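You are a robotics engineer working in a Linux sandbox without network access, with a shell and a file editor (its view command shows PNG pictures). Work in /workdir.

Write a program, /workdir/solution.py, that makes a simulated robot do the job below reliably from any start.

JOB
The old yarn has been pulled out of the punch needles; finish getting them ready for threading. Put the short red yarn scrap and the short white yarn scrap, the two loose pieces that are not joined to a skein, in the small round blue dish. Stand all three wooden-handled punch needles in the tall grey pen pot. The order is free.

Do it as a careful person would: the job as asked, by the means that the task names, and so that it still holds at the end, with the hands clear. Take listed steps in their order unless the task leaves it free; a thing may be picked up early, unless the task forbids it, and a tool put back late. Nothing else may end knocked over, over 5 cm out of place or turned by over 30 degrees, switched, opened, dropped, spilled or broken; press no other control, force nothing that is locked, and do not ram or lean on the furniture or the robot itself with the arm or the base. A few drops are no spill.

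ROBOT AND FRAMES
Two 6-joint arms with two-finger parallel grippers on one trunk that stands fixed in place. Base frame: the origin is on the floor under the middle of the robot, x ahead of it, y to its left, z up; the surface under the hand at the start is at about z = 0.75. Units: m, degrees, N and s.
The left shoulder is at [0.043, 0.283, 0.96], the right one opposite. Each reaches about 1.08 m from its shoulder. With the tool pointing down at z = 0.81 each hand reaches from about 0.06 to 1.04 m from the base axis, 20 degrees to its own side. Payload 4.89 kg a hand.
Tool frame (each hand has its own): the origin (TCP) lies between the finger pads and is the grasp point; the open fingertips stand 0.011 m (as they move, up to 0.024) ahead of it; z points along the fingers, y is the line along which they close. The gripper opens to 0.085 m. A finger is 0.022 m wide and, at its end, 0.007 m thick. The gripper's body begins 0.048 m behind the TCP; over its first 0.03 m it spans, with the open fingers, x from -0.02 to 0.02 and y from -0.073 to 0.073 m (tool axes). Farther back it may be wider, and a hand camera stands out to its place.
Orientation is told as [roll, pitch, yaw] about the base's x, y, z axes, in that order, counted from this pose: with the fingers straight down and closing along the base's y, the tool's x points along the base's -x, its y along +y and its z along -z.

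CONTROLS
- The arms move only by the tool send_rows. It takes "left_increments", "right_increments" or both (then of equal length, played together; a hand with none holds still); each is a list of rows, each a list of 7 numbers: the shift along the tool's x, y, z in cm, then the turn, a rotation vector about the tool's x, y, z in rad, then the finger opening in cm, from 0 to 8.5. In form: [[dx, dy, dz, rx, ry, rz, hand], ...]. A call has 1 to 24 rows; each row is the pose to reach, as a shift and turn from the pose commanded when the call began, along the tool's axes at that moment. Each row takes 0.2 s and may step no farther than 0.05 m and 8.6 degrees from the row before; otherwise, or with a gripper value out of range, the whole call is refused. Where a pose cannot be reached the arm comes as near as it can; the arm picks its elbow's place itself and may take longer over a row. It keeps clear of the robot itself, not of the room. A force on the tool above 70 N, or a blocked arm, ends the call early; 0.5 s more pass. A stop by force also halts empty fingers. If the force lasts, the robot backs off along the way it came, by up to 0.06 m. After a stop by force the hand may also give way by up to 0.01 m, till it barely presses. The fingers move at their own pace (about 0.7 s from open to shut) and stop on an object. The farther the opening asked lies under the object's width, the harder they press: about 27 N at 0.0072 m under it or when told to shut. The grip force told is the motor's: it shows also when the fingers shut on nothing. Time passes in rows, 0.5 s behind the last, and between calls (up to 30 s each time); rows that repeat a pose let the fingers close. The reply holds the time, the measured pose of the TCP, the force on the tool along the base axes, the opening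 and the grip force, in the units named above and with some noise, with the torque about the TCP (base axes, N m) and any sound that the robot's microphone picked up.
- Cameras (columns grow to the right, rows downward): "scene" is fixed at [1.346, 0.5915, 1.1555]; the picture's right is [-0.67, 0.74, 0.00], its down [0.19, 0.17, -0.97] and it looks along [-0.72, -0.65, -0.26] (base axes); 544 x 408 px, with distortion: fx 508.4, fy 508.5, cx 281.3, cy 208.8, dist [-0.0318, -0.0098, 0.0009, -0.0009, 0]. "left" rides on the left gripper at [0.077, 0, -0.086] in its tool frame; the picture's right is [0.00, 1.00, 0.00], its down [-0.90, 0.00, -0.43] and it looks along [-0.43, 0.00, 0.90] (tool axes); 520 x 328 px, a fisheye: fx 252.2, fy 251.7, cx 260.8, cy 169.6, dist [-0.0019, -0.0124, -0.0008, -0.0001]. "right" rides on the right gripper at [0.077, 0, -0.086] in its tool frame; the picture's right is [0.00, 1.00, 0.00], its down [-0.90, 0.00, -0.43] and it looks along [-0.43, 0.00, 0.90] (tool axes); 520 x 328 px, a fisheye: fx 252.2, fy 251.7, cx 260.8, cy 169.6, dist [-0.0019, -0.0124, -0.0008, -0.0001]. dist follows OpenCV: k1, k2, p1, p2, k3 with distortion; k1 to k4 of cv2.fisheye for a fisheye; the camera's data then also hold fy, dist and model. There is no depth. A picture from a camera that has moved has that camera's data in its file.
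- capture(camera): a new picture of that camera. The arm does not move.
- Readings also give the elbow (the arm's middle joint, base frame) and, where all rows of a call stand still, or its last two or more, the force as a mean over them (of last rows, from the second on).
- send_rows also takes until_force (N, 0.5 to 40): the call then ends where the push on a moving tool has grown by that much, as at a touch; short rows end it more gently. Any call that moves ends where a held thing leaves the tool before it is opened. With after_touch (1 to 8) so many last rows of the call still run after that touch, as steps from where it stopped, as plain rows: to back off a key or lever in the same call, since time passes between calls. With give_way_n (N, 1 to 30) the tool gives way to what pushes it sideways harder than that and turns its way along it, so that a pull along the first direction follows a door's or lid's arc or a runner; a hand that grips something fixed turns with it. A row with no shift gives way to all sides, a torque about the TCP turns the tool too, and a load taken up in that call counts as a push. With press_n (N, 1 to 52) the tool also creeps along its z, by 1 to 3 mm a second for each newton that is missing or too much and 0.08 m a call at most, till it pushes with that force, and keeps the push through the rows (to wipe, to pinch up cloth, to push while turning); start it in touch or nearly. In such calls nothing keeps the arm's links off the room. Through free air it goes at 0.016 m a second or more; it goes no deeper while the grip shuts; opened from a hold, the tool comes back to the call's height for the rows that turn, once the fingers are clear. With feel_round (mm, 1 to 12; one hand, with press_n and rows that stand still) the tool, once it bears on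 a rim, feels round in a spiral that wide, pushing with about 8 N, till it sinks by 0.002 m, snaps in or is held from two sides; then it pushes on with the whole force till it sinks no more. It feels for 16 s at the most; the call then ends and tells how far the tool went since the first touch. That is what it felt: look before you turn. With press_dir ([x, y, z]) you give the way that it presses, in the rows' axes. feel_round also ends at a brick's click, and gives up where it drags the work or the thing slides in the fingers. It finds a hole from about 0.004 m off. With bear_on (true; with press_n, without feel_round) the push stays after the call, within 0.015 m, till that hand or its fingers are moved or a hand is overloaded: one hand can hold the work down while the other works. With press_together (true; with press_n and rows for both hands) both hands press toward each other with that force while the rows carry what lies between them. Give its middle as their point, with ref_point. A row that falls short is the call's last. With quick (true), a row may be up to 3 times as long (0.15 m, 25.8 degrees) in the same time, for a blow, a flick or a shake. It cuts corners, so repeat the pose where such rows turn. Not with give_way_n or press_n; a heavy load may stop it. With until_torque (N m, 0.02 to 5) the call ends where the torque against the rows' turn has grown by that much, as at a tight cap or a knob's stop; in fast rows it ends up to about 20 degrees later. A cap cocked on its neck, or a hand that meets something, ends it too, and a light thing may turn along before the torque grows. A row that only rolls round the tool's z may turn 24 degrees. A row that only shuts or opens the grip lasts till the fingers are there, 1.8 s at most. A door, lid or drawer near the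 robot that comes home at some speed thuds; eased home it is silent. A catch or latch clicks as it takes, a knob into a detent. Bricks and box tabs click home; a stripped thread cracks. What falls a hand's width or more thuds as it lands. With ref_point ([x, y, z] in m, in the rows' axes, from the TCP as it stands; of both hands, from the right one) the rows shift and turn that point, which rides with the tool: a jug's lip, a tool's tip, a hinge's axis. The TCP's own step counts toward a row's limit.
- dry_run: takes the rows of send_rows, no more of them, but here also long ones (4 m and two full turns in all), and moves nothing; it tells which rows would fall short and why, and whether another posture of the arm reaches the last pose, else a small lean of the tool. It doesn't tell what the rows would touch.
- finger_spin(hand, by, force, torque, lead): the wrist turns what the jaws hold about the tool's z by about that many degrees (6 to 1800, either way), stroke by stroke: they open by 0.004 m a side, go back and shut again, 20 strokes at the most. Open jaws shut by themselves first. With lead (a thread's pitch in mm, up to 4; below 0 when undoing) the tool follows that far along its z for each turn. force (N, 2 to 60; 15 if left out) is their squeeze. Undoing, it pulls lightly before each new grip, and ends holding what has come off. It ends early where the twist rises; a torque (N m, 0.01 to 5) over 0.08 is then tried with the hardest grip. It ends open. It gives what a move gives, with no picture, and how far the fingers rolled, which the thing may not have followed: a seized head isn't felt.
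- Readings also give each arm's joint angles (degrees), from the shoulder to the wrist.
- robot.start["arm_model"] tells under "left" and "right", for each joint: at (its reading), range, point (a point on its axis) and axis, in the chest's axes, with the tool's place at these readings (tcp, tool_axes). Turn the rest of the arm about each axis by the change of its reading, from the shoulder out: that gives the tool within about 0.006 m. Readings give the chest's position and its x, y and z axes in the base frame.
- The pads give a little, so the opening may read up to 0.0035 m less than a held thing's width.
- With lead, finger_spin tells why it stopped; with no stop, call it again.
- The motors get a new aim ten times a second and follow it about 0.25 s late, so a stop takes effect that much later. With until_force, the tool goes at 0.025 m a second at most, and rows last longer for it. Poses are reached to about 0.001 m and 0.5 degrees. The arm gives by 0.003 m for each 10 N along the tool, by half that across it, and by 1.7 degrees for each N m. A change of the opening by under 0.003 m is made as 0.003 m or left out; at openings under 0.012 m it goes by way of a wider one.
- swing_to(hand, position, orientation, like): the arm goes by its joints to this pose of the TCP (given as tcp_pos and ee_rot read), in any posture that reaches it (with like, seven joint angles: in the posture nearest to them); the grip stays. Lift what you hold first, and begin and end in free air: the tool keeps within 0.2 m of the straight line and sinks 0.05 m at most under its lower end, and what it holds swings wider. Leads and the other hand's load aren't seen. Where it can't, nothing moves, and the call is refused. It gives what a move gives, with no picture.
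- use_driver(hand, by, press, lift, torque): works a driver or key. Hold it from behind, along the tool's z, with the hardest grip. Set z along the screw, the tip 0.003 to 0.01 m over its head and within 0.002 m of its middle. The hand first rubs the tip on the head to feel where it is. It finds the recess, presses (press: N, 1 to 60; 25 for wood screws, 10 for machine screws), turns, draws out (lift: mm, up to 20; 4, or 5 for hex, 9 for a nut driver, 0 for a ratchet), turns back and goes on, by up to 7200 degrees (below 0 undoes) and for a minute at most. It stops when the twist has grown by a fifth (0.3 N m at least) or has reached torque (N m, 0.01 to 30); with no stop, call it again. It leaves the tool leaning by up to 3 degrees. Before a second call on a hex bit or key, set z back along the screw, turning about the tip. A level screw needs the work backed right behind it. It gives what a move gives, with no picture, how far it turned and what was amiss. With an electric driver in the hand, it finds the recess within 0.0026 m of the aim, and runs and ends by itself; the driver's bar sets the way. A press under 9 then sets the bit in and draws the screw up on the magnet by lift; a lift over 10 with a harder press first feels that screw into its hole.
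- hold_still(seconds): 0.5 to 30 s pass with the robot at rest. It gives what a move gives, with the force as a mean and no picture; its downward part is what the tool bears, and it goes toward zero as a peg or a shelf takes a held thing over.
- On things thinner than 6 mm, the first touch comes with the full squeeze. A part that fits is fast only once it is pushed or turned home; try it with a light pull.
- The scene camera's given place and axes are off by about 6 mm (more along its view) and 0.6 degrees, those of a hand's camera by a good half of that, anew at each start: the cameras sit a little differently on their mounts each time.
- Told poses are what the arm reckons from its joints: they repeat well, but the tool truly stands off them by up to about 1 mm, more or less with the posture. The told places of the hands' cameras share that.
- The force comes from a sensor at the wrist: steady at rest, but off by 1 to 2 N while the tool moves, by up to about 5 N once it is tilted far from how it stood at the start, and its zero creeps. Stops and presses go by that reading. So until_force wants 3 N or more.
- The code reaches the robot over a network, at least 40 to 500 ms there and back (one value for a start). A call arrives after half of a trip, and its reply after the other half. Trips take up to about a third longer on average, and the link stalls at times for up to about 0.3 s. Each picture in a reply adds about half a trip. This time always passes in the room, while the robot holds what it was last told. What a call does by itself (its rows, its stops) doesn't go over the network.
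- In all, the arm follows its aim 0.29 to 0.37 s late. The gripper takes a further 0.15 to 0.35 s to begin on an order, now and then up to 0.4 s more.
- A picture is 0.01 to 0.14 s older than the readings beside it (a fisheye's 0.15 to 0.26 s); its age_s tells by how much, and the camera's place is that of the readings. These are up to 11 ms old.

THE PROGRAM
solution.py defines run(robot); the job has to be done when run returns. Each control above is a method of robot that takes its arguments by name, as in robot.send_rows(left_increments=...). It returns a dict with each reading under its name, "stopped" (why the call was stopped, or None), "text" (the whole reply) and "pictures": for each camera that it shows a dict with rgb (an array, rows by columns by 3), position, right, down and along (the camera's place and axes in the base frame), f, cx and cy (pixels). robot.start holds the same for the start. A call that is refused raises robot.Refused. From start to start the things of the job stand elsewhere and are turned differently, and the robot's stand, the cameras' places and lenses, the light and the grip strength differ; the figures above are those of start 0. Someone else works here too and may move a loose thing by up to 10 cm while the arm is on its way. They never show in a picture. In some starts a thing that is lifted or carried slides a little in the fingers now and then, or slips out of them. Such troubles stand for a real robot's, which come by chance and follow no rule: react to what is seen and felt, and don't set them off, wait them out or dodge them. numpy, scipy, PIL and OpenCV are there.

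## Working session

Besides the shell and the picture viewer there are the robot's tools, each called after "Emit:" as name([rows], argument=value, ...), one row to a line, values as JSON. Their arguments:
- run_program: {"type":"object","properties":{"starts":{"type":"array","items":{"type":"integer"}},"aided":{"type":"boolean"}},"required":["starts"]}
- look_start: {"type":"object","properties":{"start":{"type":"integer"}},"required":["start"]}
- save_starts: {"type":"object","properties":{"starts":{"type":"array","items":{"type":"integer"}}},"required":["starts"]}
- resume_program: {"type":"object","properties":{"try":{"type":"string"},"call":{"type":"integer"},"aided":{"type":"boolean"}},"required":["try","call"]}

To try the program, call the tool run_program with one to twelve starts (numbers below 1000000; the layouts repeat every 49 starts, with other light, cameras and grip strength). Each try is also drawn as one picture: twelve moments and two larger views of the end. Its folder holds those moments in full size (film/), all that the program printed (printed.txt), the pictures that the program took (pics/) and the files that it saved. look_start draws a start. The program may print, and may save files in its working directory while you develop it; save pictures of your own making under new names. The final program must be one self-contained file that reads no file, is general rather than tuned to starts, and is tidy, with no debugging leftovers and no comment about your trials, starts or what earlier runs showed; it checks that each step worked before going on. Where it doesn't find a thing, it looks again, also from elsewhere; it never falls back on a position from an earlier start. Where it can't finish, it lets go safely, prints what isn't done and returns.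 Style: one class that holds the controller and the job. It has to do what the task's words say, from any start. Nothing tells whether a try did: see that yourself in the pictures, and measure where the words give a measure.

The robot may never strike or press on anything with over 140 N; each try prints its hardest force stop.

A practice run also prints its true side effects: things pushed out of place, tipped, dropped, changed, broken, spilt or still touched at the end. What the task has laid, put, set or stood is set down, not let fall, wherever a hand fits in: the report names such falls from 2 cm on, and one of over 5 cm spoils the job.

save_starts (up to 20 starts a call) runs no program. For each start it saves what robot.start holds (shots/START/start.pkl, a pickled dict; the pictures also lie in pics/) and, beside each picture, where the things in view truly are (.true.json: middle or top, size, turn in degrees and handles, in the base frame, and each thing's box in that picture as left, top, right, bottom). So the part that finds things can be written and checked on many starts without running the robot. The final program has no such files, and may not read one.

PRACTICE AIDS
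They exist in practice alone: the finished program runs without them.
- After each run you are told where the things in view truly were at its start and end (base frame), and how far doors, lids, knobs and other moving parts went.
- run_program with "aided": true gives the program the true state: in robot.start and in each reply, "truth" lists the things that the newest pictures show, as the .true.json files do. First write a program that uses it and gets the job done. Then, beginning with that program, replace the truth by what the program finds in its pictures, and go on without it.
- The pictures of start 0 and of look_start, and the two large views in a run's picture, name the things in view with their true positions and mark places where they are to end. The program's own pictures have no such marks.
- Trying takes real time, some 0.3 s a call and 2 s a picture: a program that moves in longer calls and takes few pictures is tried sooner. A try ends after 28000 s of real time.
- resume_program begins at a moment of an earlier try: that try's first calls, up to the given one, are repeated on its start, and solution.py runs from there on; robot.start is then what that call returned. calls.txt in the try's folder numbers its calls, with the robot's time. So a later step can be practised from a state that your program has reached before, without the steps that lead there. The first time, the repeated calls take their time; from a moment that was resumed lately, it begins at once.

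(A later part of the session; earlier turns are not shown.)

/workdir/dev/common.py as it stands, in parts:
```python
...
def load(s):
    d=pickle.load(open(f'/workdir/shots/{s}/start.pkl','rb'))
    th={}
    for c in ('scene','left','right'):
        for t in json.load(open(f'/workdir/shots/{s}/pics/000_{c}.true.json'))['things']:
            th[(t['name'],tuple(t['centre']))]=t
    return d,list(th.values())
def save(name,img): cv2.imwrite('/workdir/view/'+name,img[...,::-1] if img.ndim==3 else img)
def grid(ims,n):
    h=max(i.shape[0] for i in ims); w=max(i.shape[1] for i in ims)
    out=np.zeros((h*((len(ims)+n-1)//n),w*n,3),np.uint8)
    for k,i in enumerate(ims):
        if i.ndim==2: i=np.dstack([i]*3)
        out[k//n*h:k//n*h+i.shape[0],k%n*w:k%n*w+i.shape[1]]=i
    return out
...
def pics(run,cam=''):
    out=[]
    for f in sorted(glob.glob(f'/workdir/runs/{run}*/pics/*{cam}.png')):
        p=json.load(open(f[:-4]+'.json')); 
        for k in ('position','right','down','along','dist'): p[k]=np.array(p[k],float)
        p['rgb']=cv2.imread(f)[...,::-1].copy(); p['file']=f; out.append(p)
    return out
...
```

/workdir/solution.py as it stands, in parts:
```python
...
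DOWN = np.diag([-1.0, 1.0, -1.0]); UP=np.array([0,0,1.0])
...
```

Emit:
run_program(starts=[2,1], aided=true)

```text
start 2: the program ran to its end; ended at 63 s after 39 calls; force stops 0; side effects: none; picture: runs/005_start2/film.png
truly, at the start (base frame, m): white yarn scrap middle [0.392, -0.051, 0.753]; dish for yarn ends middle [0.573, -0.042, 0.773], turned 46.0 degrees; red yarn scrap middle [0.402, 0.066, 0.753]; punch needle middle [0.801, -0.067, 0.764], turned 171.0 degrees; pen pot middle [0.789, 0.153, 0.799], turned -34.0 degrees; punch needle middle [0.799, -0.036, 0.764], turned 168.0 degrees; punch needle middle [0.792, -0.001, 0.764], turned 170.0 degrees; red yarn middle [0.595, 0.161, 0.753]; yarn skein middle [0.564, 0.35, 0.79], turned 90.0 degrees
truly, at the end (base frame, m): white yarn scrap middle [0.575, -0.037, 0.763]; dish for yarn ends middle [0.573, -0.042, 0.773], turned 46.0 degrees; red yarn scrap middle [0.568, -0.037, 0.761]; punch needle middle [0.801, -0.067, 0.764], turned 171.0 degrees; pen pot middle [0.789, 0.153, 0.799], turned -34.0 degrees; punch needle middle [0.799, -0.036, 0.764], turned 168.0 degrees; punch needle middle [0.792, -0.001, 0.764], turned 170.0 degrees; red yarn middle [0.595, 0.161, 0.753]; embroidery frame middle [0.795, -0.38, 0.787], turned 90.0 degrees; black yarn middle [0.812, 0.246, 0.754]; yarn skein middle [0.564, 0.35, 0.79], turned 90.0 degrees
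(np.float64(0.3334385895576249), np.float64(157.1769346121608), array([0.3316, 0.2448, 1.042 ]))
over left t 8.9 pos [0.3428 0.0777 0.8997] err [-0.2 -0.3 -0.3] 0.2 F [0.6, 0.7, 1.6] w 0.0352 0.0 j6 -157.1 [  0.371 157.023]  []
over left t 10.4 pos [0.343  0.0777 0.7852] err [ 0.  -0.3  0.2] 0.22 F [-0.1, 0.6, 0.8] w 0.0352 0.0 j6 -157.0 [  0.331 156.938]  []
touch left t 12.8 pos [0.3432 0.0775 0.7731] err [ 0.2 -0.5  5.1] 0.14 F [0.7, 0.8, 0.1] w 0.0352 0.4 j6 -157.0 [  0.329 156.982] stopped in row 8 (left hand): the force on the tool changed by as much as was asked; the commanded pose now li []
[ 0.5435 -0.0368  0.99  ] [{'name': 'red yarn scrap', 'centre': [0.572, -0.04, 0.925], 'corners': [[0.527, -0.036, 0.972], [0.601, -0.048, 0.867], [0.6, -0.043, 0.888], [0.528, -0.035, 0.969]], 'top_z': 0.976}]
[ 0.573 -0.042  0.   ] [{'name': 'red yarn scrap', 'centre': [0.571, -0.038, 0.762], 'corners': [[0.543, -0.033, 0.759], [0.562, -0.077, 0.765], [0.61, -0.045, 0.762], [0.583, -0.012, 0.761]], 'top_z': 0.768}]
(np.float64(0.4260277520588193), np.float64(146.80476597573877), array([0.3546, 0.1234, 1.042 ]))
over left t 39.2 pos [ 0.3301 -0.0411  0.8241] err [0.1 0.9 0.8] 0.41 F [0.7, 0.9, -0.6] w 0.0347 0.0 j6 -147.1 [  0.432 147.081]  []
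over left t 40.4 pos [ 0.3299 -0.0411  0.7854] err [-0.1  0.9  0.4] 0.28 F [0.5, 0.5, -0.2] w 0.0347 0.1 j6 -147.0 [  0.422 147.016]  []
touch left t 42.7 pos [ 0.3298 -0.0411  0.7732] err [-0.2  0.9  5.2] 0.28 F [-0.4, 0.7, 0.9] w 0.0347 0.1 j6 -147.0 [  0.42  147.009] stopped in row 8 (left hand): the force on the tool changed by as much as was asked; the commanded pose now li []
[ 0.5437 -0.0358  0.99  ] [{'name': 'white yarn scrap', 'centre': [0.574, -0.038, 0.922], 'corners': [[0.53, -0.032, 0.975], [0.599, -0.054, 0.873], [0.602, -0.023, 0.832], [0.53, -0.032, 0.975]], 'top_z': 0.977}]
[ 0.573 -0.042  0.   ] [{'name': 'white yarn scrap', 'centre': [0.575, -0.037, 0.763], 'corners': [[0.557, -0.019, 0.762], [0.546, -0.068, 0.77], [0.606, -0.057, 0.759], [0.593, -0.012, 0.761]], 'top_z': 0.771}]

start 1: the program ran to its end; ended at 62 s after 39 calls; force stops 0; side effects: none; picture: runs/005_start1/film.png
truly, at the start (base frame, m): white yarn scrap middle [0.392, -0.051, 0.753]; dish for yarn ends middle [0.616, -0.043, 0.773], turned -155.0 degrees; red yarn scrap middle [0.402, 0.066, 0.753]; punch needle middle [0.801, -0.067, 0.764], turned 171.0 degrees; pen pot middle [0.941, 0.151, 0.799], turned 173.0 degrees; punch needle middle [0.799, -0.036, 0.764], turned 168.0 degrees; punch needle middle [0.792, -0.001, 0.764], turned 170.0 degrees; yarn skein middle [0.564, 0.35, 0.79], turned 90.0 degrees; embroidery frame middle [0.795, -0.38, 0.787], turned 90.0 degrees; red yarn middle [0.595, 0.161, 0.753]; yarn skein middle [0.689, 0.38, 0.79], turned 90.0 degrees
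truly, at the end (base frame, m): white yarn scrap middle [0.621, -0.04, 0.771]; dish for yarn ends middle [0.616, -0.043, 0.773], turned -155.0 degrees; red yarn scrap middle [0.624, -0.046, 0.762]; punch needle middle [0.801, -0.067, 0.764], turned 171.0 degrees; pen pot middle [0.941, 0.151, 0.799], turned 173.0 degrees; punch needle middle [0.799, -0.036, 0.764], turned 168.0 degrees; punch needle middle [0.792, -0.001, 0.764], turned 170.0 degrees; red yarn middle [0.595, 0.161, 0.753]; embroidery frame middle [0.795, -0.38, 0.787], turned 90.0 degrees; black yarn middle [0.812, 0.246, 0.754]; yarn skein middle [0.564, 0.35, 0.79], turned 90.0 degrees; yarn skein middle [0.689, 0.38, 0.79], turned 90.0 degrees
truly, parts that move: phone holder's jaw slides from 0 (shut) to 20 (open) mm: -0 at the start, -0 to -0 on the way, -0 at the end
(np.float64(0.4289594521539216), np.float64(-17.8655945492978), array([0.4322, 0.2232, 1.042 ]))
over left t 6.7 pos [0.458  0.0576 0.7852] err [-0.  -0.4  0.2] 0.3 F [0.0, 0.1, 0.1] w 0.0348 0.1 j6 18.1 [  0.426 -18.031]  []
touch left t 9.4 pos [0.4582 0.0574 0.7725] err [ 0.2 -0.6  4.5] 0.24 F [-0.4, 0.3, 0.1] w 0.0348 0.1 j6 18.1 [  0.425 -18.084] stopped in row 9 (left hand): the force on the tool changed by as much as was asked; the commanded pose now li []
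[ 0.6455 -0.0482  0.99  ] [{'name': 'red yarn scrap', 'centre': [0.617, -0.048, 0.93], 'corners': [[0.603, -0.037, 0.87], [0.59, -0.056, 0.866], [0.657, -0.051, 0.965], [0.657, -0.051, 0.965]], 'top_z': 0.975}]
None left t 28.4 pos [ 0.608  -0.0343  0.8006] err [3.3 4.6 5.6] 13.5 F [0.1, 0.3, 0.3] w 0.0012 41.0 j6 175.3 [   0.606 -175.283]  []
[ 0.616 -0.043  0.   ] [{'name': 'red yarn scrap', 'centre': [0.625, -0.046, 0.762], 'corners': [[0.579, -0.042, 0.76], [0.612, -0.074, 0.759], [0.651, -0.046, 0.761], [0.633, -0.011, 0.76]], 'top_z': 0.77}]
(np.float64(0.5190288223066548), np.float64(-78.2159022139446), array([0.4735, 0.1172, 1.042 ]))
over left t 37.5 pos [ 0.4745 -0.0525  0.7847] err [-0.5 -2.5 -0.3] 0.75 F [-0.4, -0.7, 0.6] w 0.0348 0.1 j6 79.1 [  0.519 -79.069]  []
touch left t 40.1 pos [ 0.475  -0.051   0.7722] err [ 0.  -1.   4.2] 0.14 F [0.4, -0.1, 1.8] w 0.0348 0.1 j6 79.0 [  0.517 -78.96 ] stopped in row 9 (left hand): the force on the tool changed by as much as was asked; the commanded pose now li []
[ 0.6383 -0.0229  0.99  ] [{'name': 'white yarn scrap', 'centre': [0.626, -0.035, 0.889], 'corners': [[0.61, -0.039, 0.817], [0.637, -0.049, 0.843], [0.651, -0.01, 0.973], [0.651, -0.01, 0.973]], 'top_z': 0.973}]
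None left t 56.9 pos [ 0.6012 -0.0315  0.8229] err [-4.6 17.9 27.9] 65.6 F [0.2, -0.4, 0.4] w 0.0 40.7 j6 175.3 [   0.601 -175.309]  []
None left t 61.4 pos [ 0.5954 -0.0396  0.8822] err [13.3 24.6  2.2] 0.95 F [0.8, 0.5, 0.0] w 0.0597 0.0 j6 175.3 [   0.615 -175.322]  []
[ 0.616 -0.043  0.   ] [{'name': 'white yarn scrap', 'centre': [0.621, -0.04, 0.771], 'corners': [[0.599, -0.016, 0.759], [0.583, -0.059, 0.769], [0.669, -0.066, 0.81], [0.641, -0.017, 0.767]], 'top_z': 0.81}]
```

```bash
cd /workdir/dev; python3 -c "
from common import *
ims=[];R=[]
for r in ('005_start2','005_start1'):
    P=pics(r,'left'); ims+=[p['rgb'][:,130:390] for p in P[1:]]
    R+=[p['rgb'][20:328,182:338] for p in pics(r,'right')[1:]]
save('a.png',np.vstack([grid(ims,6),grid(R,10)]))
"
```

```text
(no output)
```

View /workdir/view/a.png

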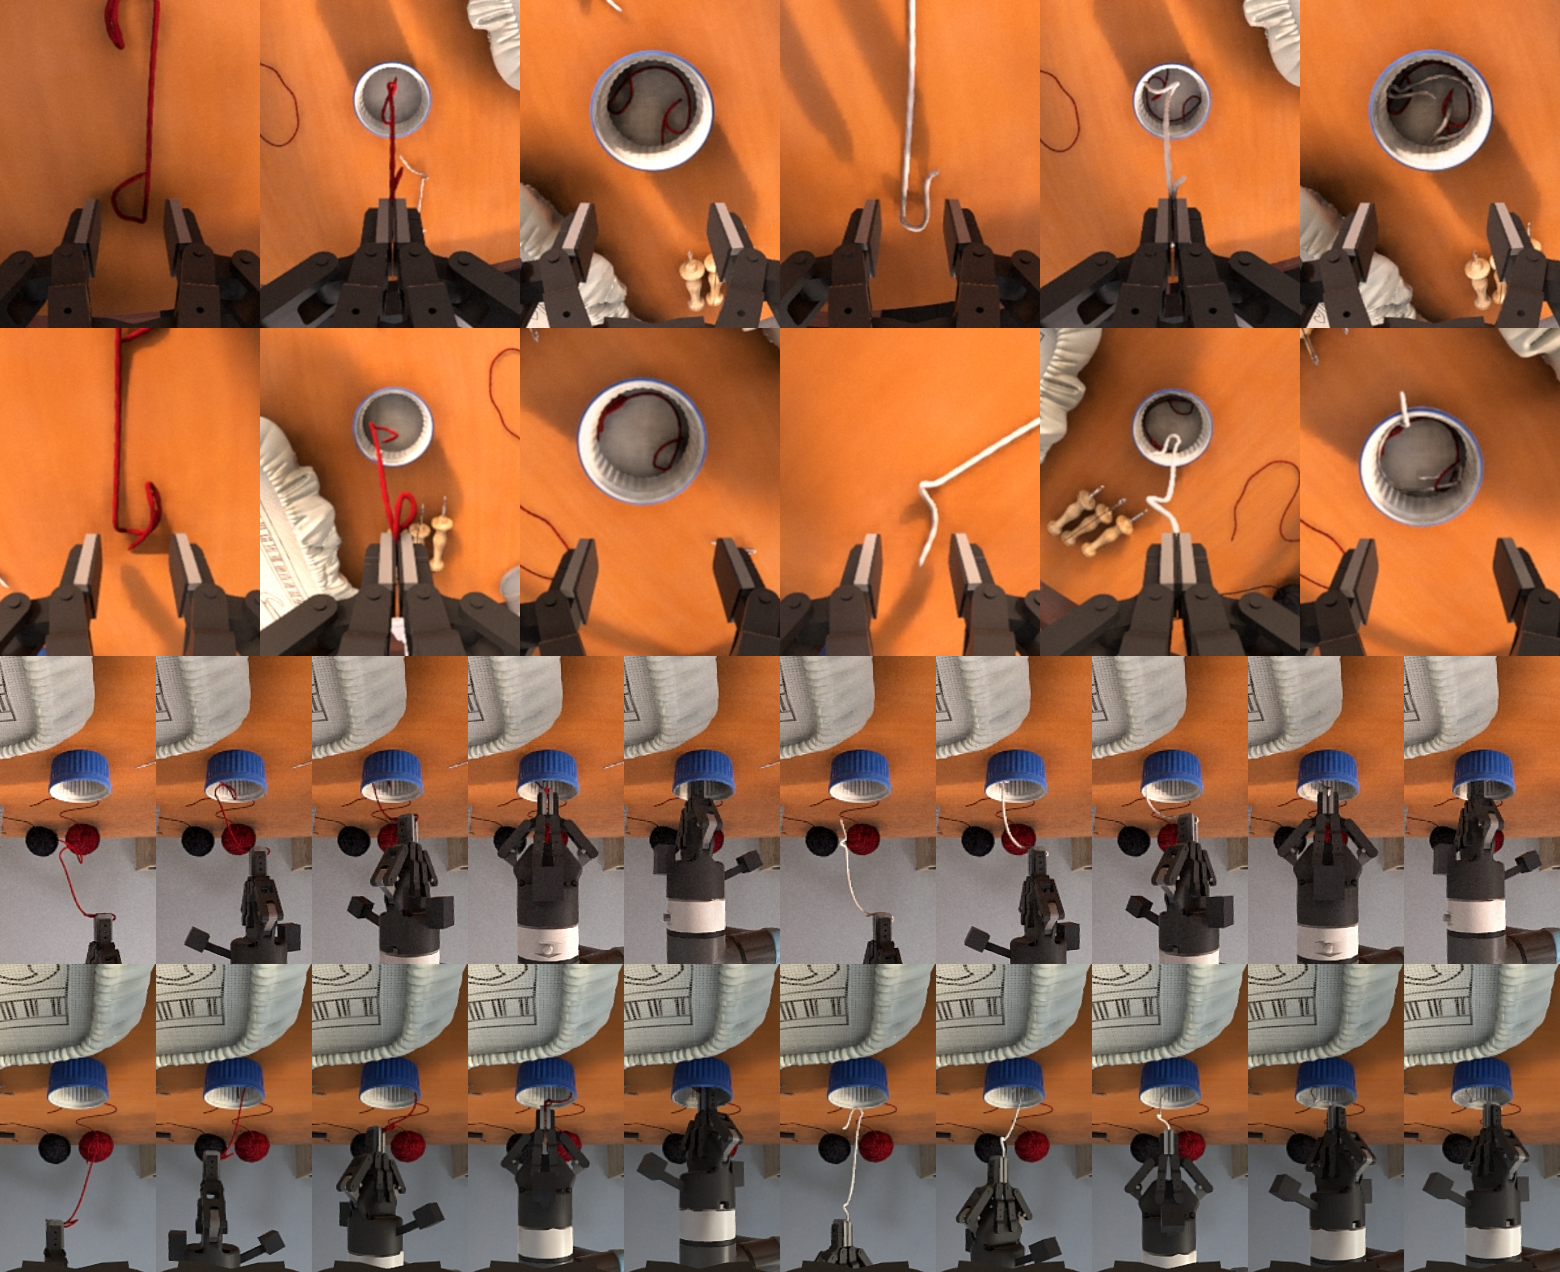

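```bash
cd /workdir/dev; python3 -c "
from common import *
ims=[]; L=set()
for s in range(30):
    d,th=load(s); p=d['pictures']['left']; L.add((p['f'],p['cx'],p['cy'],p['fy'],tuple(p['dist'])))
    im=cv2.resize(p['rgb'],None,fx=.6,fy=.6,interpolation=cv2.INTER_AREA); cv2.putText(im,str(s),(5,20),0,0.6,(0,255,0),2); ims.append(im)
print(L)
save('a.png',grid(ims,5))
"
```

```text
{(252.2, 260.8, 169.6, 251.7, (np.float64(-0.0019), np.float64(-0.0124), np.float64(-0.0008), np.float64(-0.0001)))}
```

View /workdir/view/a.png

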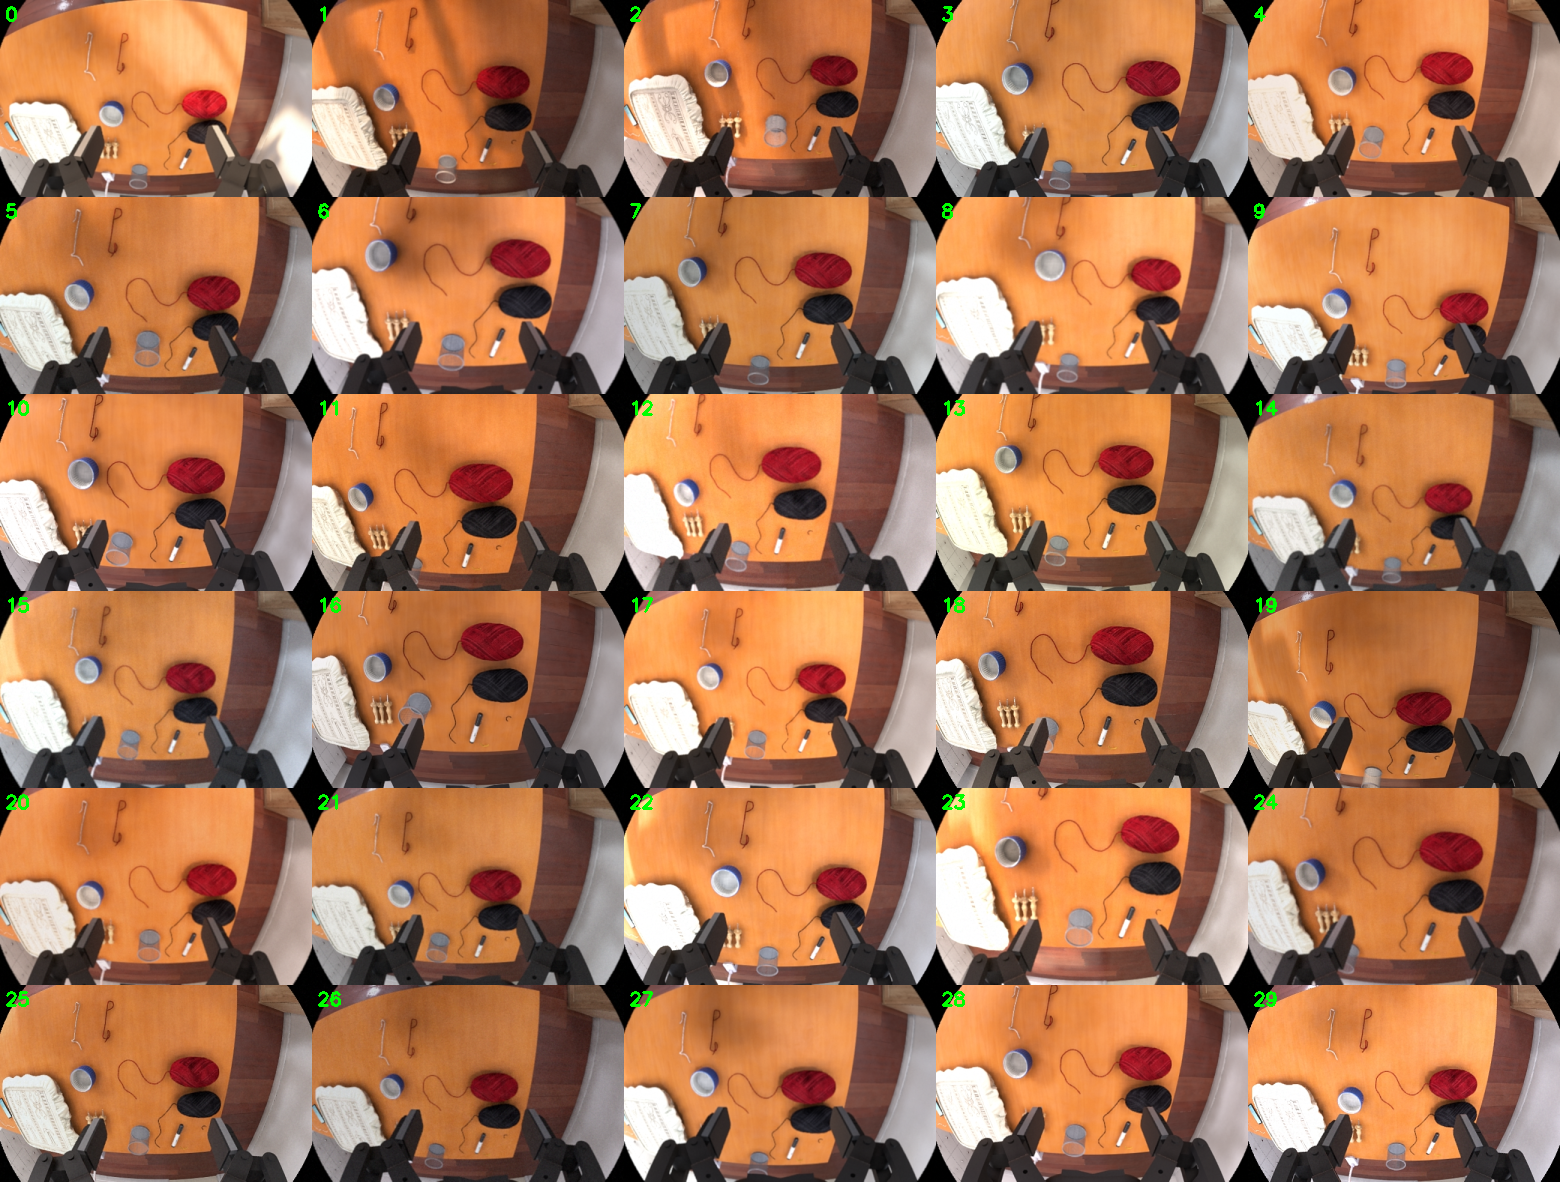

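```bash
cd /workdir; cat > dev/aided.py <<'E'
import numpy as np, cv2, pickle
from scipy.spatial.transform import Rotation
np.set_printoptions(precision=4,suppress=True)
TABLE=0.75
UP=np.array([0,0,1.0]); DOWN=np.diag([-1.0,1.0,-1.0]); SIDE={'left':1,'right':-1}
def unit(v):
    v=np.asarray(v,float); return v/np.linalg.norm(v,axis=-1,keepdims=True)
def level(h): return np.array([np.cos(np.radians(h)),np.sin(np.radians(h)),0])
def at(p,z): return np.array([p[0],p[1],z])
def turn(axis,deg): return Rotation.from_rotvec(unit(axis)*np.radians(deg)).as_matrix()
def aim(heading=0.0,lean=0.0,roll=0.0): return turn(UP,heading)@turn([0,-1,0],lean)@DOWN@turn(UP,roll)
class Job:
    def __init__(s,robot):
        s.robot=robot; s.reply=robot.start; s.hand='left'; s.data=[]; s.T={}
        s.pose={h:s.measured(h) for h in SIDE}; s.grip={h:0.085 for h in SIDE}
        s.base={h:np.add(robot.start['arm_model'][h]['point'][0],robot.start['chest position']) for h in SIDE}
        s.note(robot.start['truth']); s.load=np.zeros((0,4))
        s.o=np.array(s.T['red yarn scrap'][0]['centre'])-[0.502,0.116,0.753]; s.edge=0.899+0.215+s.o[0]
    def note(s,truth):
        for n in set(t['name'] for t in truth):
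            new=[t for t in truth if t['name']==n]
            if n=='punch needle':
                new=sorted({t['size'][0]:t for t in s.T.get(n,[])+new}.values(),key=lambda t:t['size'][0])
            for a,b in zip(s.T.get(n,[]),new):
                d=np.subtract(b['centre'],a['centre'])
                if n!='yarn skein' and np.linalg.norm(d)>0.004 and abs(d[2])<0.002 and b['centre'][2]<0.81: print('MOVED',n,a['centre'],b['centre'],a.get('yaw'),b.get('yaw'),'t',s.reply['t'],len(s.data),s.tag)
            s.T[n]=new
    def measured(s,h): return np.array(s.reply[h+'_tcp_pos'],float),Rotation.from_euler('xyz',s.reply[h+'_ee_rot'],degrees=True).as_matrix()@DOWN
    def wrist(s,p,z):
        sg=SIDE[s.hand]; w3=p-0.242*z; d=w3-s.base[s.hand]
        psi=np.arctan2(d[1],d[0])+sg*np.arcsin(min(1,0.134/np.hypot(d[0],d[1]))); v=np.array([-np.sin(psi),np.cos(psi),0])
        a=unit(np.cross(z,v)); w2=w3-0.1*a
        return w2+sg*0.134*v,w2,a
    def twist(s,p,R):
        a=s.wrist(p,R[:,2])[2]; return np.degrees(np.arctan2(a@R[:,1],-a@R[:,0]))
    def twisted(s,p,z,j):
        x=-turn(z,j)@s.wrist(p,z)[2]; return np.column_stack([x,np.cross(z,x),z])
    def balls(s,p,R):
        w=s.grip[s.hand]/2
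        b=[(0,k*y,z,r) for k in(-1,1) for y,z,r in((w+.004,.012,.012),(w+.01,-.02,.015),(.035+w/2,-.055,.02),(.05,-.085,.02))]
        b+=[(0,0,-.07,.022),(.08,0,-.09,.02),(-.042,0,-.087,.02),(-.042,0,-.104,.02)]+[(0,0,z,.04) for z in np.linspace(-.125,-.26,5)]
        b=np.vstack([b,s.load]); w1,w2,_=s.wrist(p,R[:,2])
        return np.vstack([p+b[:,:3]@R.T,w1,w2,(w1+w2)/2]),np.r_[b[:,3],.05,.05,.05]
    def move(s,way,step=0.04,swing=8.0,hold=0,grip=None,say=None,**kw):
        h=s.hand; p,R=s.pose[h]; rows=[]
        if grip is not None: s.grip[h]=grip
        for q,Q in way:
            rv=Rotation.from_matrix(R.T@Q).as_rotvec()
            n=max(1,int(np.ceil(max(np.linalg.norm(q-p)/step,np.degrees(np.linalg.norm(rv))/swing))))
            rows+=[(p+(q-p)*k/n,R@Rotation.from_rotvec(rv*k/n).as_matrix()) for k in range(1,n+1)]; p,R=q,Q
        rows+=[(p,R)]*hold
        for i in range(0,len(rows),24):
            p,R=s.pose[h]; part=rows[i:i+24]
            inc=[np.r_[R.T@(q-p)*100,Rotation.from_matrix(R.T@Q).as_rotvec(),s.grip[h]*100].tolist() for q,Q in part]
            s.reply=r=s.robot.send_rows(**{h+'_increments':inc},**kw)
            m=s.measured(h); e=m[0]-part[-1][0]; er=np.degrees(Rotation.from_matrix(m[1].T@part[-1][1]).magnitude())
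            bad=r['stopped'] or np.linalg.norm(e)>0.006
            ex=[(k,r[k]) for k in r if k not in s.robot.start and not any(w in k for w in('mean force','joints allow','stops so far','stopped in'))]
            if (bad and not kw) or say or ex: print(say,'t',r['t'],m[0],'err',(e*1000).round(1),round(er,1),'w',r[h+'_gripper_width'],(r['stopped'] or '')[:200 if not kw else 60],ex)
            s.pose[h]=m if (bad or np.linalg.norm(e)>0.002 or er>0.5) else part[-1]
            if bad: return False
        return True
    def travel(s,q,Q,grip=None,step=0.04):
        p,R=s.pose[s.hand]; j0,j1=s.twist(p,R),s.twist(q,Q)
        n=int(np.ceil(max(np.linalg.norm(q-p)/0.03,(abs(j1-j0)+np.degrees(np.arccos(np.clip(R[:,2]@Q[:,2],-1,1))))/7,1)))
        way=[]
        for f in np.linspace(0,1,n+1):
            c=p+(q-p)*f; z=unit(R[:,2]*(1-f)+Q[:,2]*f); C=s.twisted(c,z,j0+(j1-j0)*f)
            b,r=s.balls(c,C); lift=max(0,0.862-(b[:,2]-r).min()); b=b+UP*lift
            high=b[:,2]+r>1.0; back=max(0,(b[high,0]+r[high]).max(initial=0)-(s.edge-0.145))
            way.append((c+[-back,0,lift],C))
        return s.move(way+[(q,Q)],grip=grip,hold=2,step=step)
    def look(s,tag):
        r=s.robot.capture(camera=s.hand); s.tag=tag; s.note(r['truth']); p=r['pictures'][s.hand]
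        s.data.append(dict({k:v for k,v in p.items() if k!='rgb'},tag=tag,truth=dict(s.T),pose=s.measured(s.hand),width=s.reply[s.hand+'_gripper_width'],hand=s.hand))
    def c(s,n): return np.array(s.T[n][0]['centre'])
    def yarn(s,name,g,h):
        c0=s.c(name); off=np.r_[g,0]-{'r':[0.502,0.116,0],'w':[0.492,-0.001,0]}[name[0]]
        s.travel(at(c0+[0.02,0,0],0.97),aim(),0.085); s.look('scrap')
        G=s.c(name)+off; R=aim(h,0,180); x=level(h)
        s.travel(at(G+x*0.02,0.85),R); s.look('scrapclose'); G=s.c(name)+off
        s.move([(at(G,0.786),R)],grip=0.035,step=0.02,hold=2)
        s.move([(at(G,0.768),R)],step=0.002,until_force=3.5)
        p=s.pose[s.hand][0]+UP*0.0012
        s.move([(p,R)]); s.move([],grip=0,hold=2)
        s.move([(p+x*0.03+UP*0.06,R),(p+x*0.05+UP*0.215,R)],step=0.02,hold=2); s.look('hang')
        s.move([(at(s.c('dish for yarn ends')-x*0.04,0.99),R)],step=0.02,hold=2); s.look('overdish')
        dish=s.c('dish for yarn ends'); sg=np.sign(s.twist(*s.pose[s.hand]))
        way=[(at(dish-level(h+sg*d)*r,z),aim(h+sg*d,0,180)) for z,d,r in((0.99,0,0.04),(0.92,0,0.04),(0.895,0,0.03),(0.86,45,0.025),(0.825,100,0.02),(0.795,170,0.012))]
        s.move(way,step=0.012); s.move([],grip=0.018,hold=3)
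        p,R=s.pose[s.hand]; s.move([(p+UP*0.07,R)],step=0.015)
        s.travel(at(dish-R[:,0]*0.06,0.89),R,0.085); s.look('dishcheck'); print(name,s.c(name)-dish,s.T[name][0]['top_z'])
    def needle(s,k,slot):
        def plan():
            n=s.T['punch needle'][k]; h=n['yaw']-180; a=level(h); col=at(np.array(n['centre'])+a*(n['size'][0]/2-0.094),0.7648); a=unit(a-UP*0.022)
            for tilt in (0,6,-6,12,-12,18,-18):
                R=turn(a,tilt)@aim(h,32,180); p=col-a*0.031-R[:,2]*0.015+UP*abs(tilt)*0.00025
                if abs(s.twist(p,R))<172: break
            return p,R,col,a
        for i in range(3):
            p,R,col,a=plan(); s.travel(p+UP*0.045-a*0.005,R,0.024); s.look('pregrasp')
            if np.linalg.norm(plan()[0]-p)<0.003: break
        s.move([(p-a*0.004+UP*0.008,R),(p,R)],step=0.005,until_force=5)
        s.move([],grip=0,hold=2); w=s.reply[s.hand+'_gripper_width']
        cin,ain=R.T@(col-p),R.T@a; s.load=np.array([np.r_[cin+ain*d,0.015] for d in(0,0.04,0.08)])
        s.move([(p+UP*0.03,R)],step=0.01); s.look('lifted')
        pot=s.c('pen pot'); d=pot-s.base[s.hand]; H=np.degrees(np.arctan2(d[1],d[0]))+12; u,v=level(H),level(H+90)
        beta=np.degrees(np.arctan2(ain[0],ain[2]))
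        def hold(butt,slant):
            Q=aim(H,beta+slant); return butt-Q@(cin+ain*0.087),Q
        if not s.travel(*hold(at(pot-u*0.16,0.885),-12)) or s.reply[s.hand+'_gripper_width']<0.002:
            s.look('lost'); s.load=np.zeros((0,4)); s.travel(at([s.edge-0.3,pot[1]-0.05],1.0),aim(),0.085); s.look('survey'); print('LOST',s.T['punch needle'][k]); return False
        s.look('stage'); pot=s.c('pen pot'); p,R=s.pose[s.hand]; n=s.T['punch needle'][k]
        print('inhand',w,(1000*(R.T@(n['centre']-p)-(cin+ain*(0.094-n['size'][0]/2)))).round(1))
        b=pot+level(H+slot)*0.02
        s.move([hold(at(b-u*0.09,0.875),22),hold(at(b-u*0.01*(slot!=180),0.862),24)],step=0.02)
        s.move([hold(at(b,z),sl) for z,sl in((0.84,22),(0.81,11))],step=0.005,swing=3,until_force=4); s.look('half')
        s.move([hold(at(b,z),sl) for z,sl in((0.785,4),(0.765,0))],step=0.005,swing=3,until_force=4) and s.move([hold(at(b,0.747),0)],step=0.002,until_force=3.5)
        p,R=s.pose[s.hand]; bz=(p+R@(cin+ain*0.087))[2]
        s.move([],grip=0.016,hold=3); s.load=np.zeros((0,4))
        s.move([(p-R[:,2]*0.025,R),(p-R[:,2]*0.025-u*0.05,R)],step=0.012)
        s.travel(at(pot-u*0.09,0.93),aim(H,25),0.085); s.look('potcheck'); n=s.T['punch needle'][k]
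        print('butt z',round(bz,4),[((np.array(n['centre'])-s.c('pen pot')).round(3).tolist(),n['foot_top_z'][1]) for n in s.T['punch needle'] if n['centre'][2]>0.78])
        return True
    def run(s):
        s.hand='right'; s.travel(np.array([0.5,-0.47,1.12]),aim()); s.hand='left'
        s.travel(np.array([0.47,0.02,1.05]),aim()); s.look('survey')
        s.travel(np.array([0.7,0.05,1.05]),aim()); s.look('survey')
        s.yarn('white yarn scrap',[0.43,0.008],-12); s.yarn('red yarn scrap',[0.443,0.128],-10)
        for k,slot in ((2,60),(1,-60),(0,180)):
            s.travel(at([s.edge-0.21,s.c('pen pot')[1]-0.07],0.96),aim(0,5),0.085); s.look('far')
            s.needle(k,slot)
def run(robot):
    j=Job(robot)
    try: j.run()
    finally: pickle.dump(j.data,open('data.pkl','wb'))
E
cp dev/aided.py solution.py
```

```text
(no output)
```

Emit:
run_program(starts=[7,19,24], aided=true)

```text
start 7: the program ran to its end; ended at 213 s after 99 calls; force stops 1, the hardest at 70 N; side effects: pen pot tipped; needle on the floor; needle on the floor; needle on the floor; pen pot was pushed out of place; holder jaw was changed; picture: runs/006_start7/film.png
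truly, at the start (base frame, m): white yarn scrap middle [0.442, -0.051, 0.753]; dish for yarn ends middle [0.612, -0.048, 0.773], turned 68.0 degrees; red yarn scrap middle [0.452, 0.066, 0.753]; punch needle middle [0.851, -0.067, 0.764], turned 171.0 degrees; pen pot middle [1.018, 0.142, 0.799], turned 88.0 degrees; punch needle middle [0.849, -0.036, 0.764], turned 168.0 degrees; punch needle middle [0.842, -0.001, 0.764], turned 170.0 degrees; yarn skein middle [0.614, 0.35, 0.79], turned 90.0 degrees; red yarn middle [0.645, 0.161, 0.753]; yarn skein middle [0.739, 0.38, 0.79], turned 90.0 degrees; embroidery frame middle [0.845, -0.38, 0.787], turned 90.0 degrees; phone holder's jaw middle [1.019, 0.201, 1.034], slid to -0.0 (shut 0.0, open 0.02); black yarn middle [0.862, 0.246, 0.754]
truly, at the end (base frame, m): white yarn scrap middle [0.605, -0.046, 0.761]; dish for yarn ends middle [0.612, -0.048, 0.773], turned 68.0 degrees; red yarn scrap middle [0.611, -0.042, 0.763]; yarn skein middle [0.739, 0.38, 0.79], turned 90.0 degrees; phone holder's jaw middle [1.019, 0.201, 1.034], slid to -0.0 (shut 0.0, open 0.02); black yarn middle [0.862, 0.246, 0.754]; yarn skein middle [0.614, 0.35, 0.79], turned 90.0 degrees; red yarn middle [0.645, 0.161, 0.753]; marker pen middle [0.92, 0.315, 0.759], turned 168.0 degrees
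truly, parts that move: phone holder's jaw slides from 0 (shut) to 20 (open) mm: -0 at the start, -0 to -0 on the way, -0 at the end
white yarn scrap [-0.006  0.002 -0.011] 0.779
red yarn scrap [-0.001  0.006 -0.01 ] 0.77
inhand 0.0039 [ 1.8  0.2 -0.2]
butt z 0.7622 [([-0.008, -0.006, 0.011], 0.879)]
inhand 0.0039 [0.5 0.3 0.4]
MOVED punch needle [1.01, 0.136, 0.81] [1.023, 0.132, 0.809] -104.0 -88.0 t 167.9 22 half
MOVED pen pot [1.018, 0.142, 0.799] [1.022, 0.139, 0.799] 88.0 91.0 t 167.9 22 half
None t 172.1 [1.0145 0.1247 0.8911] err [ 0.3 -0.2 -0.1] 0.4 w 0.0039  [('heard', 'thud, thud')]
None t 176.6 [1.0146 0.1248 0.8734] err [ 0.4 -0.1  0.2] 0.4 w 0.0159  [('heard', 'thud, thud')]
butt z 0.747 []
None t 208.4 [1.0776 0.2915 1.0144] err [-391.7    8.1    3.3] 1.7 w 0.0039 stopped in row 12 (left hand): the force on the tool passed its limit at 70 N (the readings are from after the stop); the commanded pose is now the measured one [('left hand out of reach, approached as far as the arm can', 'row 12 (row 12: joint 3 at its end (1 is at the shoulder); short by 0.027 m and 0.0 degrees)')]
None t 213.3 [0.7637 0.2535 1.0003] err [-0.3  0.5  0.3] 0.2 w 0.0852  [('heard', 'thud, thud')]
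LOST {'name': 'punch needle', 'centre': [1.672, 0.477, 0.014], 'size': [0.132, 0.03, 0.03], 'yaw': 25.0, 'tilt': 5, 'foot_top_z': [-0.004, 0.033]}

start 19: the program ran to its end; ended at 225 s after 105 calls; force stops 0; side effects: none; picture: runs/006_start19/film.png
truly, at the start (base frame, m): white yarn scrap middle [0.492, -0.101, 0.753]; dish for yarn ends middle [0.704, -0.041, 0.773], turned -100.0 degrees; red yarn scrap middle [0.502, 0.016, 0.753]; punch needle middle [0.901, -0.117, 0.764], turned 171.0 degrees; pen pot middle [1.04, 0.098, 0.799], turned 168.0 degrees; punch needle middle [0.899, -0.086, 0.764], turned 168.0 degrees; punch needle middle [0.892, -0.051, 0.764], turned 170.0 degrees; yarn skein middle [0.664, 0.3, 0.79], turned 90.0 degrees; red yarn middle [0.695, 0.111, 0.753]; yarn skein middle [0.789, 0.33, 0.79], turned 90.0 degrees
truly, at the end (base frame, m): white yarn scrap middle [0.697, -0.042, 0.762]; dish for yarn ends middle [0.704, -0.041, 0.773], turned -100.0 degrees; red yarn scrap middle [0.703, -0.035, 0.761]; punch needle middle [1.046, 0.106, 0.811], turned 18.0 degrees; pen pot middle [1.047, 0.092, 0.799], turned 171.0 degrees; punch needle middle [0.983, 0.038, 0.764], turned 129.0 degrees; punch needle middle [1.054, 0.085, 0.81], turned -83.0 degrees; phone holder's jaw middle [1.069, 0.151, 1.034], slid to -0.0 (shut 0.0, open 0.02); black yarn middle [0.912, 0.196, 0.754]; marker pen middle [0.97, 0.265, 0.759], turned 168.0 degrees; yellow yarn snippet middle [1.061, 0.301, 0.751]; red yarn middle [0.695, 0.111, 0.753]; yarn skein middle [0.789, 0.33, 0.79], turned 90.0 degrees; black yarn snippet middle [0.93, 0.379, 0.751]; yarn skein middle [0.664, 0.3, 0.79], turned 90.0 degrees
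truly, parts that move: phone holder's jaw slides from 0 (shut) to 20 (open) mm: -0 at the start, -0 to -0 on the way, -0 at the end
white yarn scrap [-0.007 -0.001 -0.011] 0.779
red yarn scrap [-0.001  0.006 -0.012] 0.768
None t 93.6 [0.8794 0.0158 0.9488] err [-24.6 -12.2 -11.2] 3.1 w 0.0852  [('left hand out of reach, approached as far as the arm can', 'row 7 (row 7: joint 3 at its end (1 is at the shoulder); short by 0.005 m and 0.0 degrees)')]
inhand 0.004 [ 1.3 -1.1 -1.1]
butt z 0.7645 [([-0.004, -0.007, 0.011], 0.879)]
None t 139.1 [0.9121 0.0437 0.954 ] err [ 8.1 15.7 -6. ] 4.2 w 0.0852  [('left hand out of reach, approached as far as the arm can', 'row 6 (row 6: joint 3 at its end (1 is at the shoulder); short by 0.018 m and 4.0 degrees)')]
inhand 0.004 [-0.5  0.1  0.1]
None t 172.6 [0.9955 0.0857 0.9499] err [ 0.   0.  -0.1] 0.1 w 0.016  [('heard', 'thud')]
MOVED pen pot [1.04, 0.098, 0.799] [1.043, 0.094, 0.799] 168.0 169.0 t 179.0 23 potcheck
butt z 0.8354 [([0.006, -0.006, 0.011], 0.878)]
None t 181.4 [0.9123 0.0415 0.9545] err [ 8.3 17.5 -5.5] 4.6 w 0.0852  [('left hand out of reach, approached as far as the arm can', 'row 6 (row 6: joint 3 at its end (1 is at the shoulder); short by 0.02 m and 4.0 degrees)')]
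inhand 0.004 [-3.  -0.7  5.4]
MOVED pen pot [1.043, 0.094, 0.799] [1.047, 0.092, 0.799] 169.0 171.0 t 224.7 29 potcheck
butt z 0.7635 [([-0.001, 0.014, 0.012], 0.878), ([0.007, -0.007, 0.011], 0.878)]

start 24: the program ran to its end; ended at 230 s after 105 calls; force stops 0; side effects: none; picture: runs/006_start24/film.png
truly, at the start (base frame, m): white yarn scrap middle [0.442, -0.101, 0.753]; dish for yarn ends middle [0.675, -0.1, 0.773], turned -81.0 degrees; red yarn scrap middle [0.452, 0.016, 0.753]; punch needle middle [0.851, -0.117, 0.764], turned 171.0 degrees; pen pot middle [1.002, -0.037, 0.799], turned 161.0 degrees; punch needle middle [0.849, -0.086, 0.764], turned 168.0 degrees; punch needle middle [0.842, -0.051, 0.764], turned 170.0 degrees; yarn skein middle [0.614, 0.3, 0.79], turned 90.0 degrees; red yarn middle [0.645, 0.111, 0.753]; yarn skein middle [0.739, 0.33, 0.79], turned 90.0 degrees; black yarn middle [0.861, 0.197, 0.754]; phone holder's jaw middle [1.019, 0.152, 1.034], slid to -0.0 (shut 0.0, open 0.02); marker pen middle [0.92, 0.265, 0.759], turned 168.0 degrees
truly, at the end (base frame, m): dish for yarn ends middle [0.675, -0.1, 0.773], turned -81.0 degrees; red yarn scrap middle [0.676, -0.094, 0.764]; punch needle middle [1.005, -0.025, 0.811], turned 19.0 degrees; pen pot middle [1.006, -0.039, 0.799], turned 164.0 degrees; punch needle middle [0.939, -0.083, 0.764], turned 152.0 degrees; punch needle middle [1.012, -0.046, 0.81], turned -91.0 degrees; phone holder's jaw middle [1.019, 0.152, 1.034], slid to -0.0 (shut 0.0, open 0.02); black yarn middle [0.861, 0.197, 0.754]; marker pen middle [0.92, 0.265, 0.759], turned 168.0 degrees; red yarn middle [0.645, 0.111, 0.753]; yellow yarn snippet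 middle [1.011, 0.301, 0.751]; yarn skein middle [0.739, 0.33, 0.79], turned 90.0 degrees; embroidery frame middle [0.845, -0.429, 0.787], turned 90.0 degrees
truly, parts that move: phone holder's jaw slides from 0 (shut) to 20 (open) mm: -0 at the start, -0 to -0 on the way, -0 at the end
white yarn scrap [-0.003  0.001 -0.013] 0.768
red yarn scrap [ 0.001  0.006 -0.009] 0.774
None t 95.5 [ 0.8    -0.1118  0.9297] err [-54.   -4.8 -30.3] 8.7 w 0.0851  [('left hand out of reach, approached as far as the arm can', 'row 4 (row 4: joint 3 at its end (1 is at the shoulder); short by 0.006 m and 1.0 degrees)')]
inhand 0.004 [-1.1  0.1 -0.3]
butt z 0.7594 [([-0.006, -0.004, 0.011], 0.879)]
None t 142.6 [ 0.8765 -0.0687  0.9481] err [ 22.5  38.3 -11.9] 10.3 w 0.0851  [('left hand out of reach, approached as far as the arm can', 'row 5 (row 5: joint 3 at its end (1 is at the shoulder); short by 0.009 m and 2.0 degrees)')]
inhand 0.004 [-0.4 -0.7 -0.1]
MOVED punch needle [0.996, -0.041, 0.81] [1.002, -0.045, 0.809] -113.0 -104.0 t 173.2 22 half
None t 176.8 [ 0.9596 -0.0443  0.9471] err [0.  0.  0.3] 0.1 w 0.0161  [('heard', 'thud')]
butt z 0.831 [([-0.002, -0.007, 0.01], 0.878)]
None t 185.6 [ 0.8759 -0.0707  0.948 ] err [ 21.9  38.3 -12. ] 10.2 w 0.0851  [('left hand out of reach, approached as far as the arm can', 'row 5 (row 5: joint 3 at its end (1 is at the shoulder); short by 0.008 m and 2.0 degrees)')]
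inhand 0.004 [-0.   0.1  0.2]
butt z 0.7605 [([-0.001, 0.014, 0.012], 0.879), ([0.006, -0.007, 0.011], 0.878)]
```

```bash
cd /workdir/dev; cat >> common.py <<'E'
def data(run):
    out=[]
    for d in sorted(glob.glob(f'/workdir/runs/{run}')):
        try: D=pickle.load(open(d+'/data.pkl','rb'))
        except Exception: continue
        F=[f for f in sorted(glob.glob(d+'/pics/*.png')) if '/000_' not in f]
        for e,f in zip(D,F): e['file']=f; e['run']=d.split('/')[-1]; out.append(e)
    return out
def rgb(e): return cv2.imread(e['file'])[...,::-1].copy()
def label(im,t):
    im=np.ascontiguousarray(im); cv2.putText(im,t,(5,15),0,0.45,(0,255,0),1); return im
E
python3 -c "
from common import *
ims=[]
for r in ('006_start7','006_start19'):
    D=[e for e in data(r) if e['tag'] in ('stage','half','potcheck')][:6]
    ims+=[label(rgb(e),e['run']+e['tag']) for e in D]
save('a.png',grid(ims,3))
"
```

```text
(no output)
```

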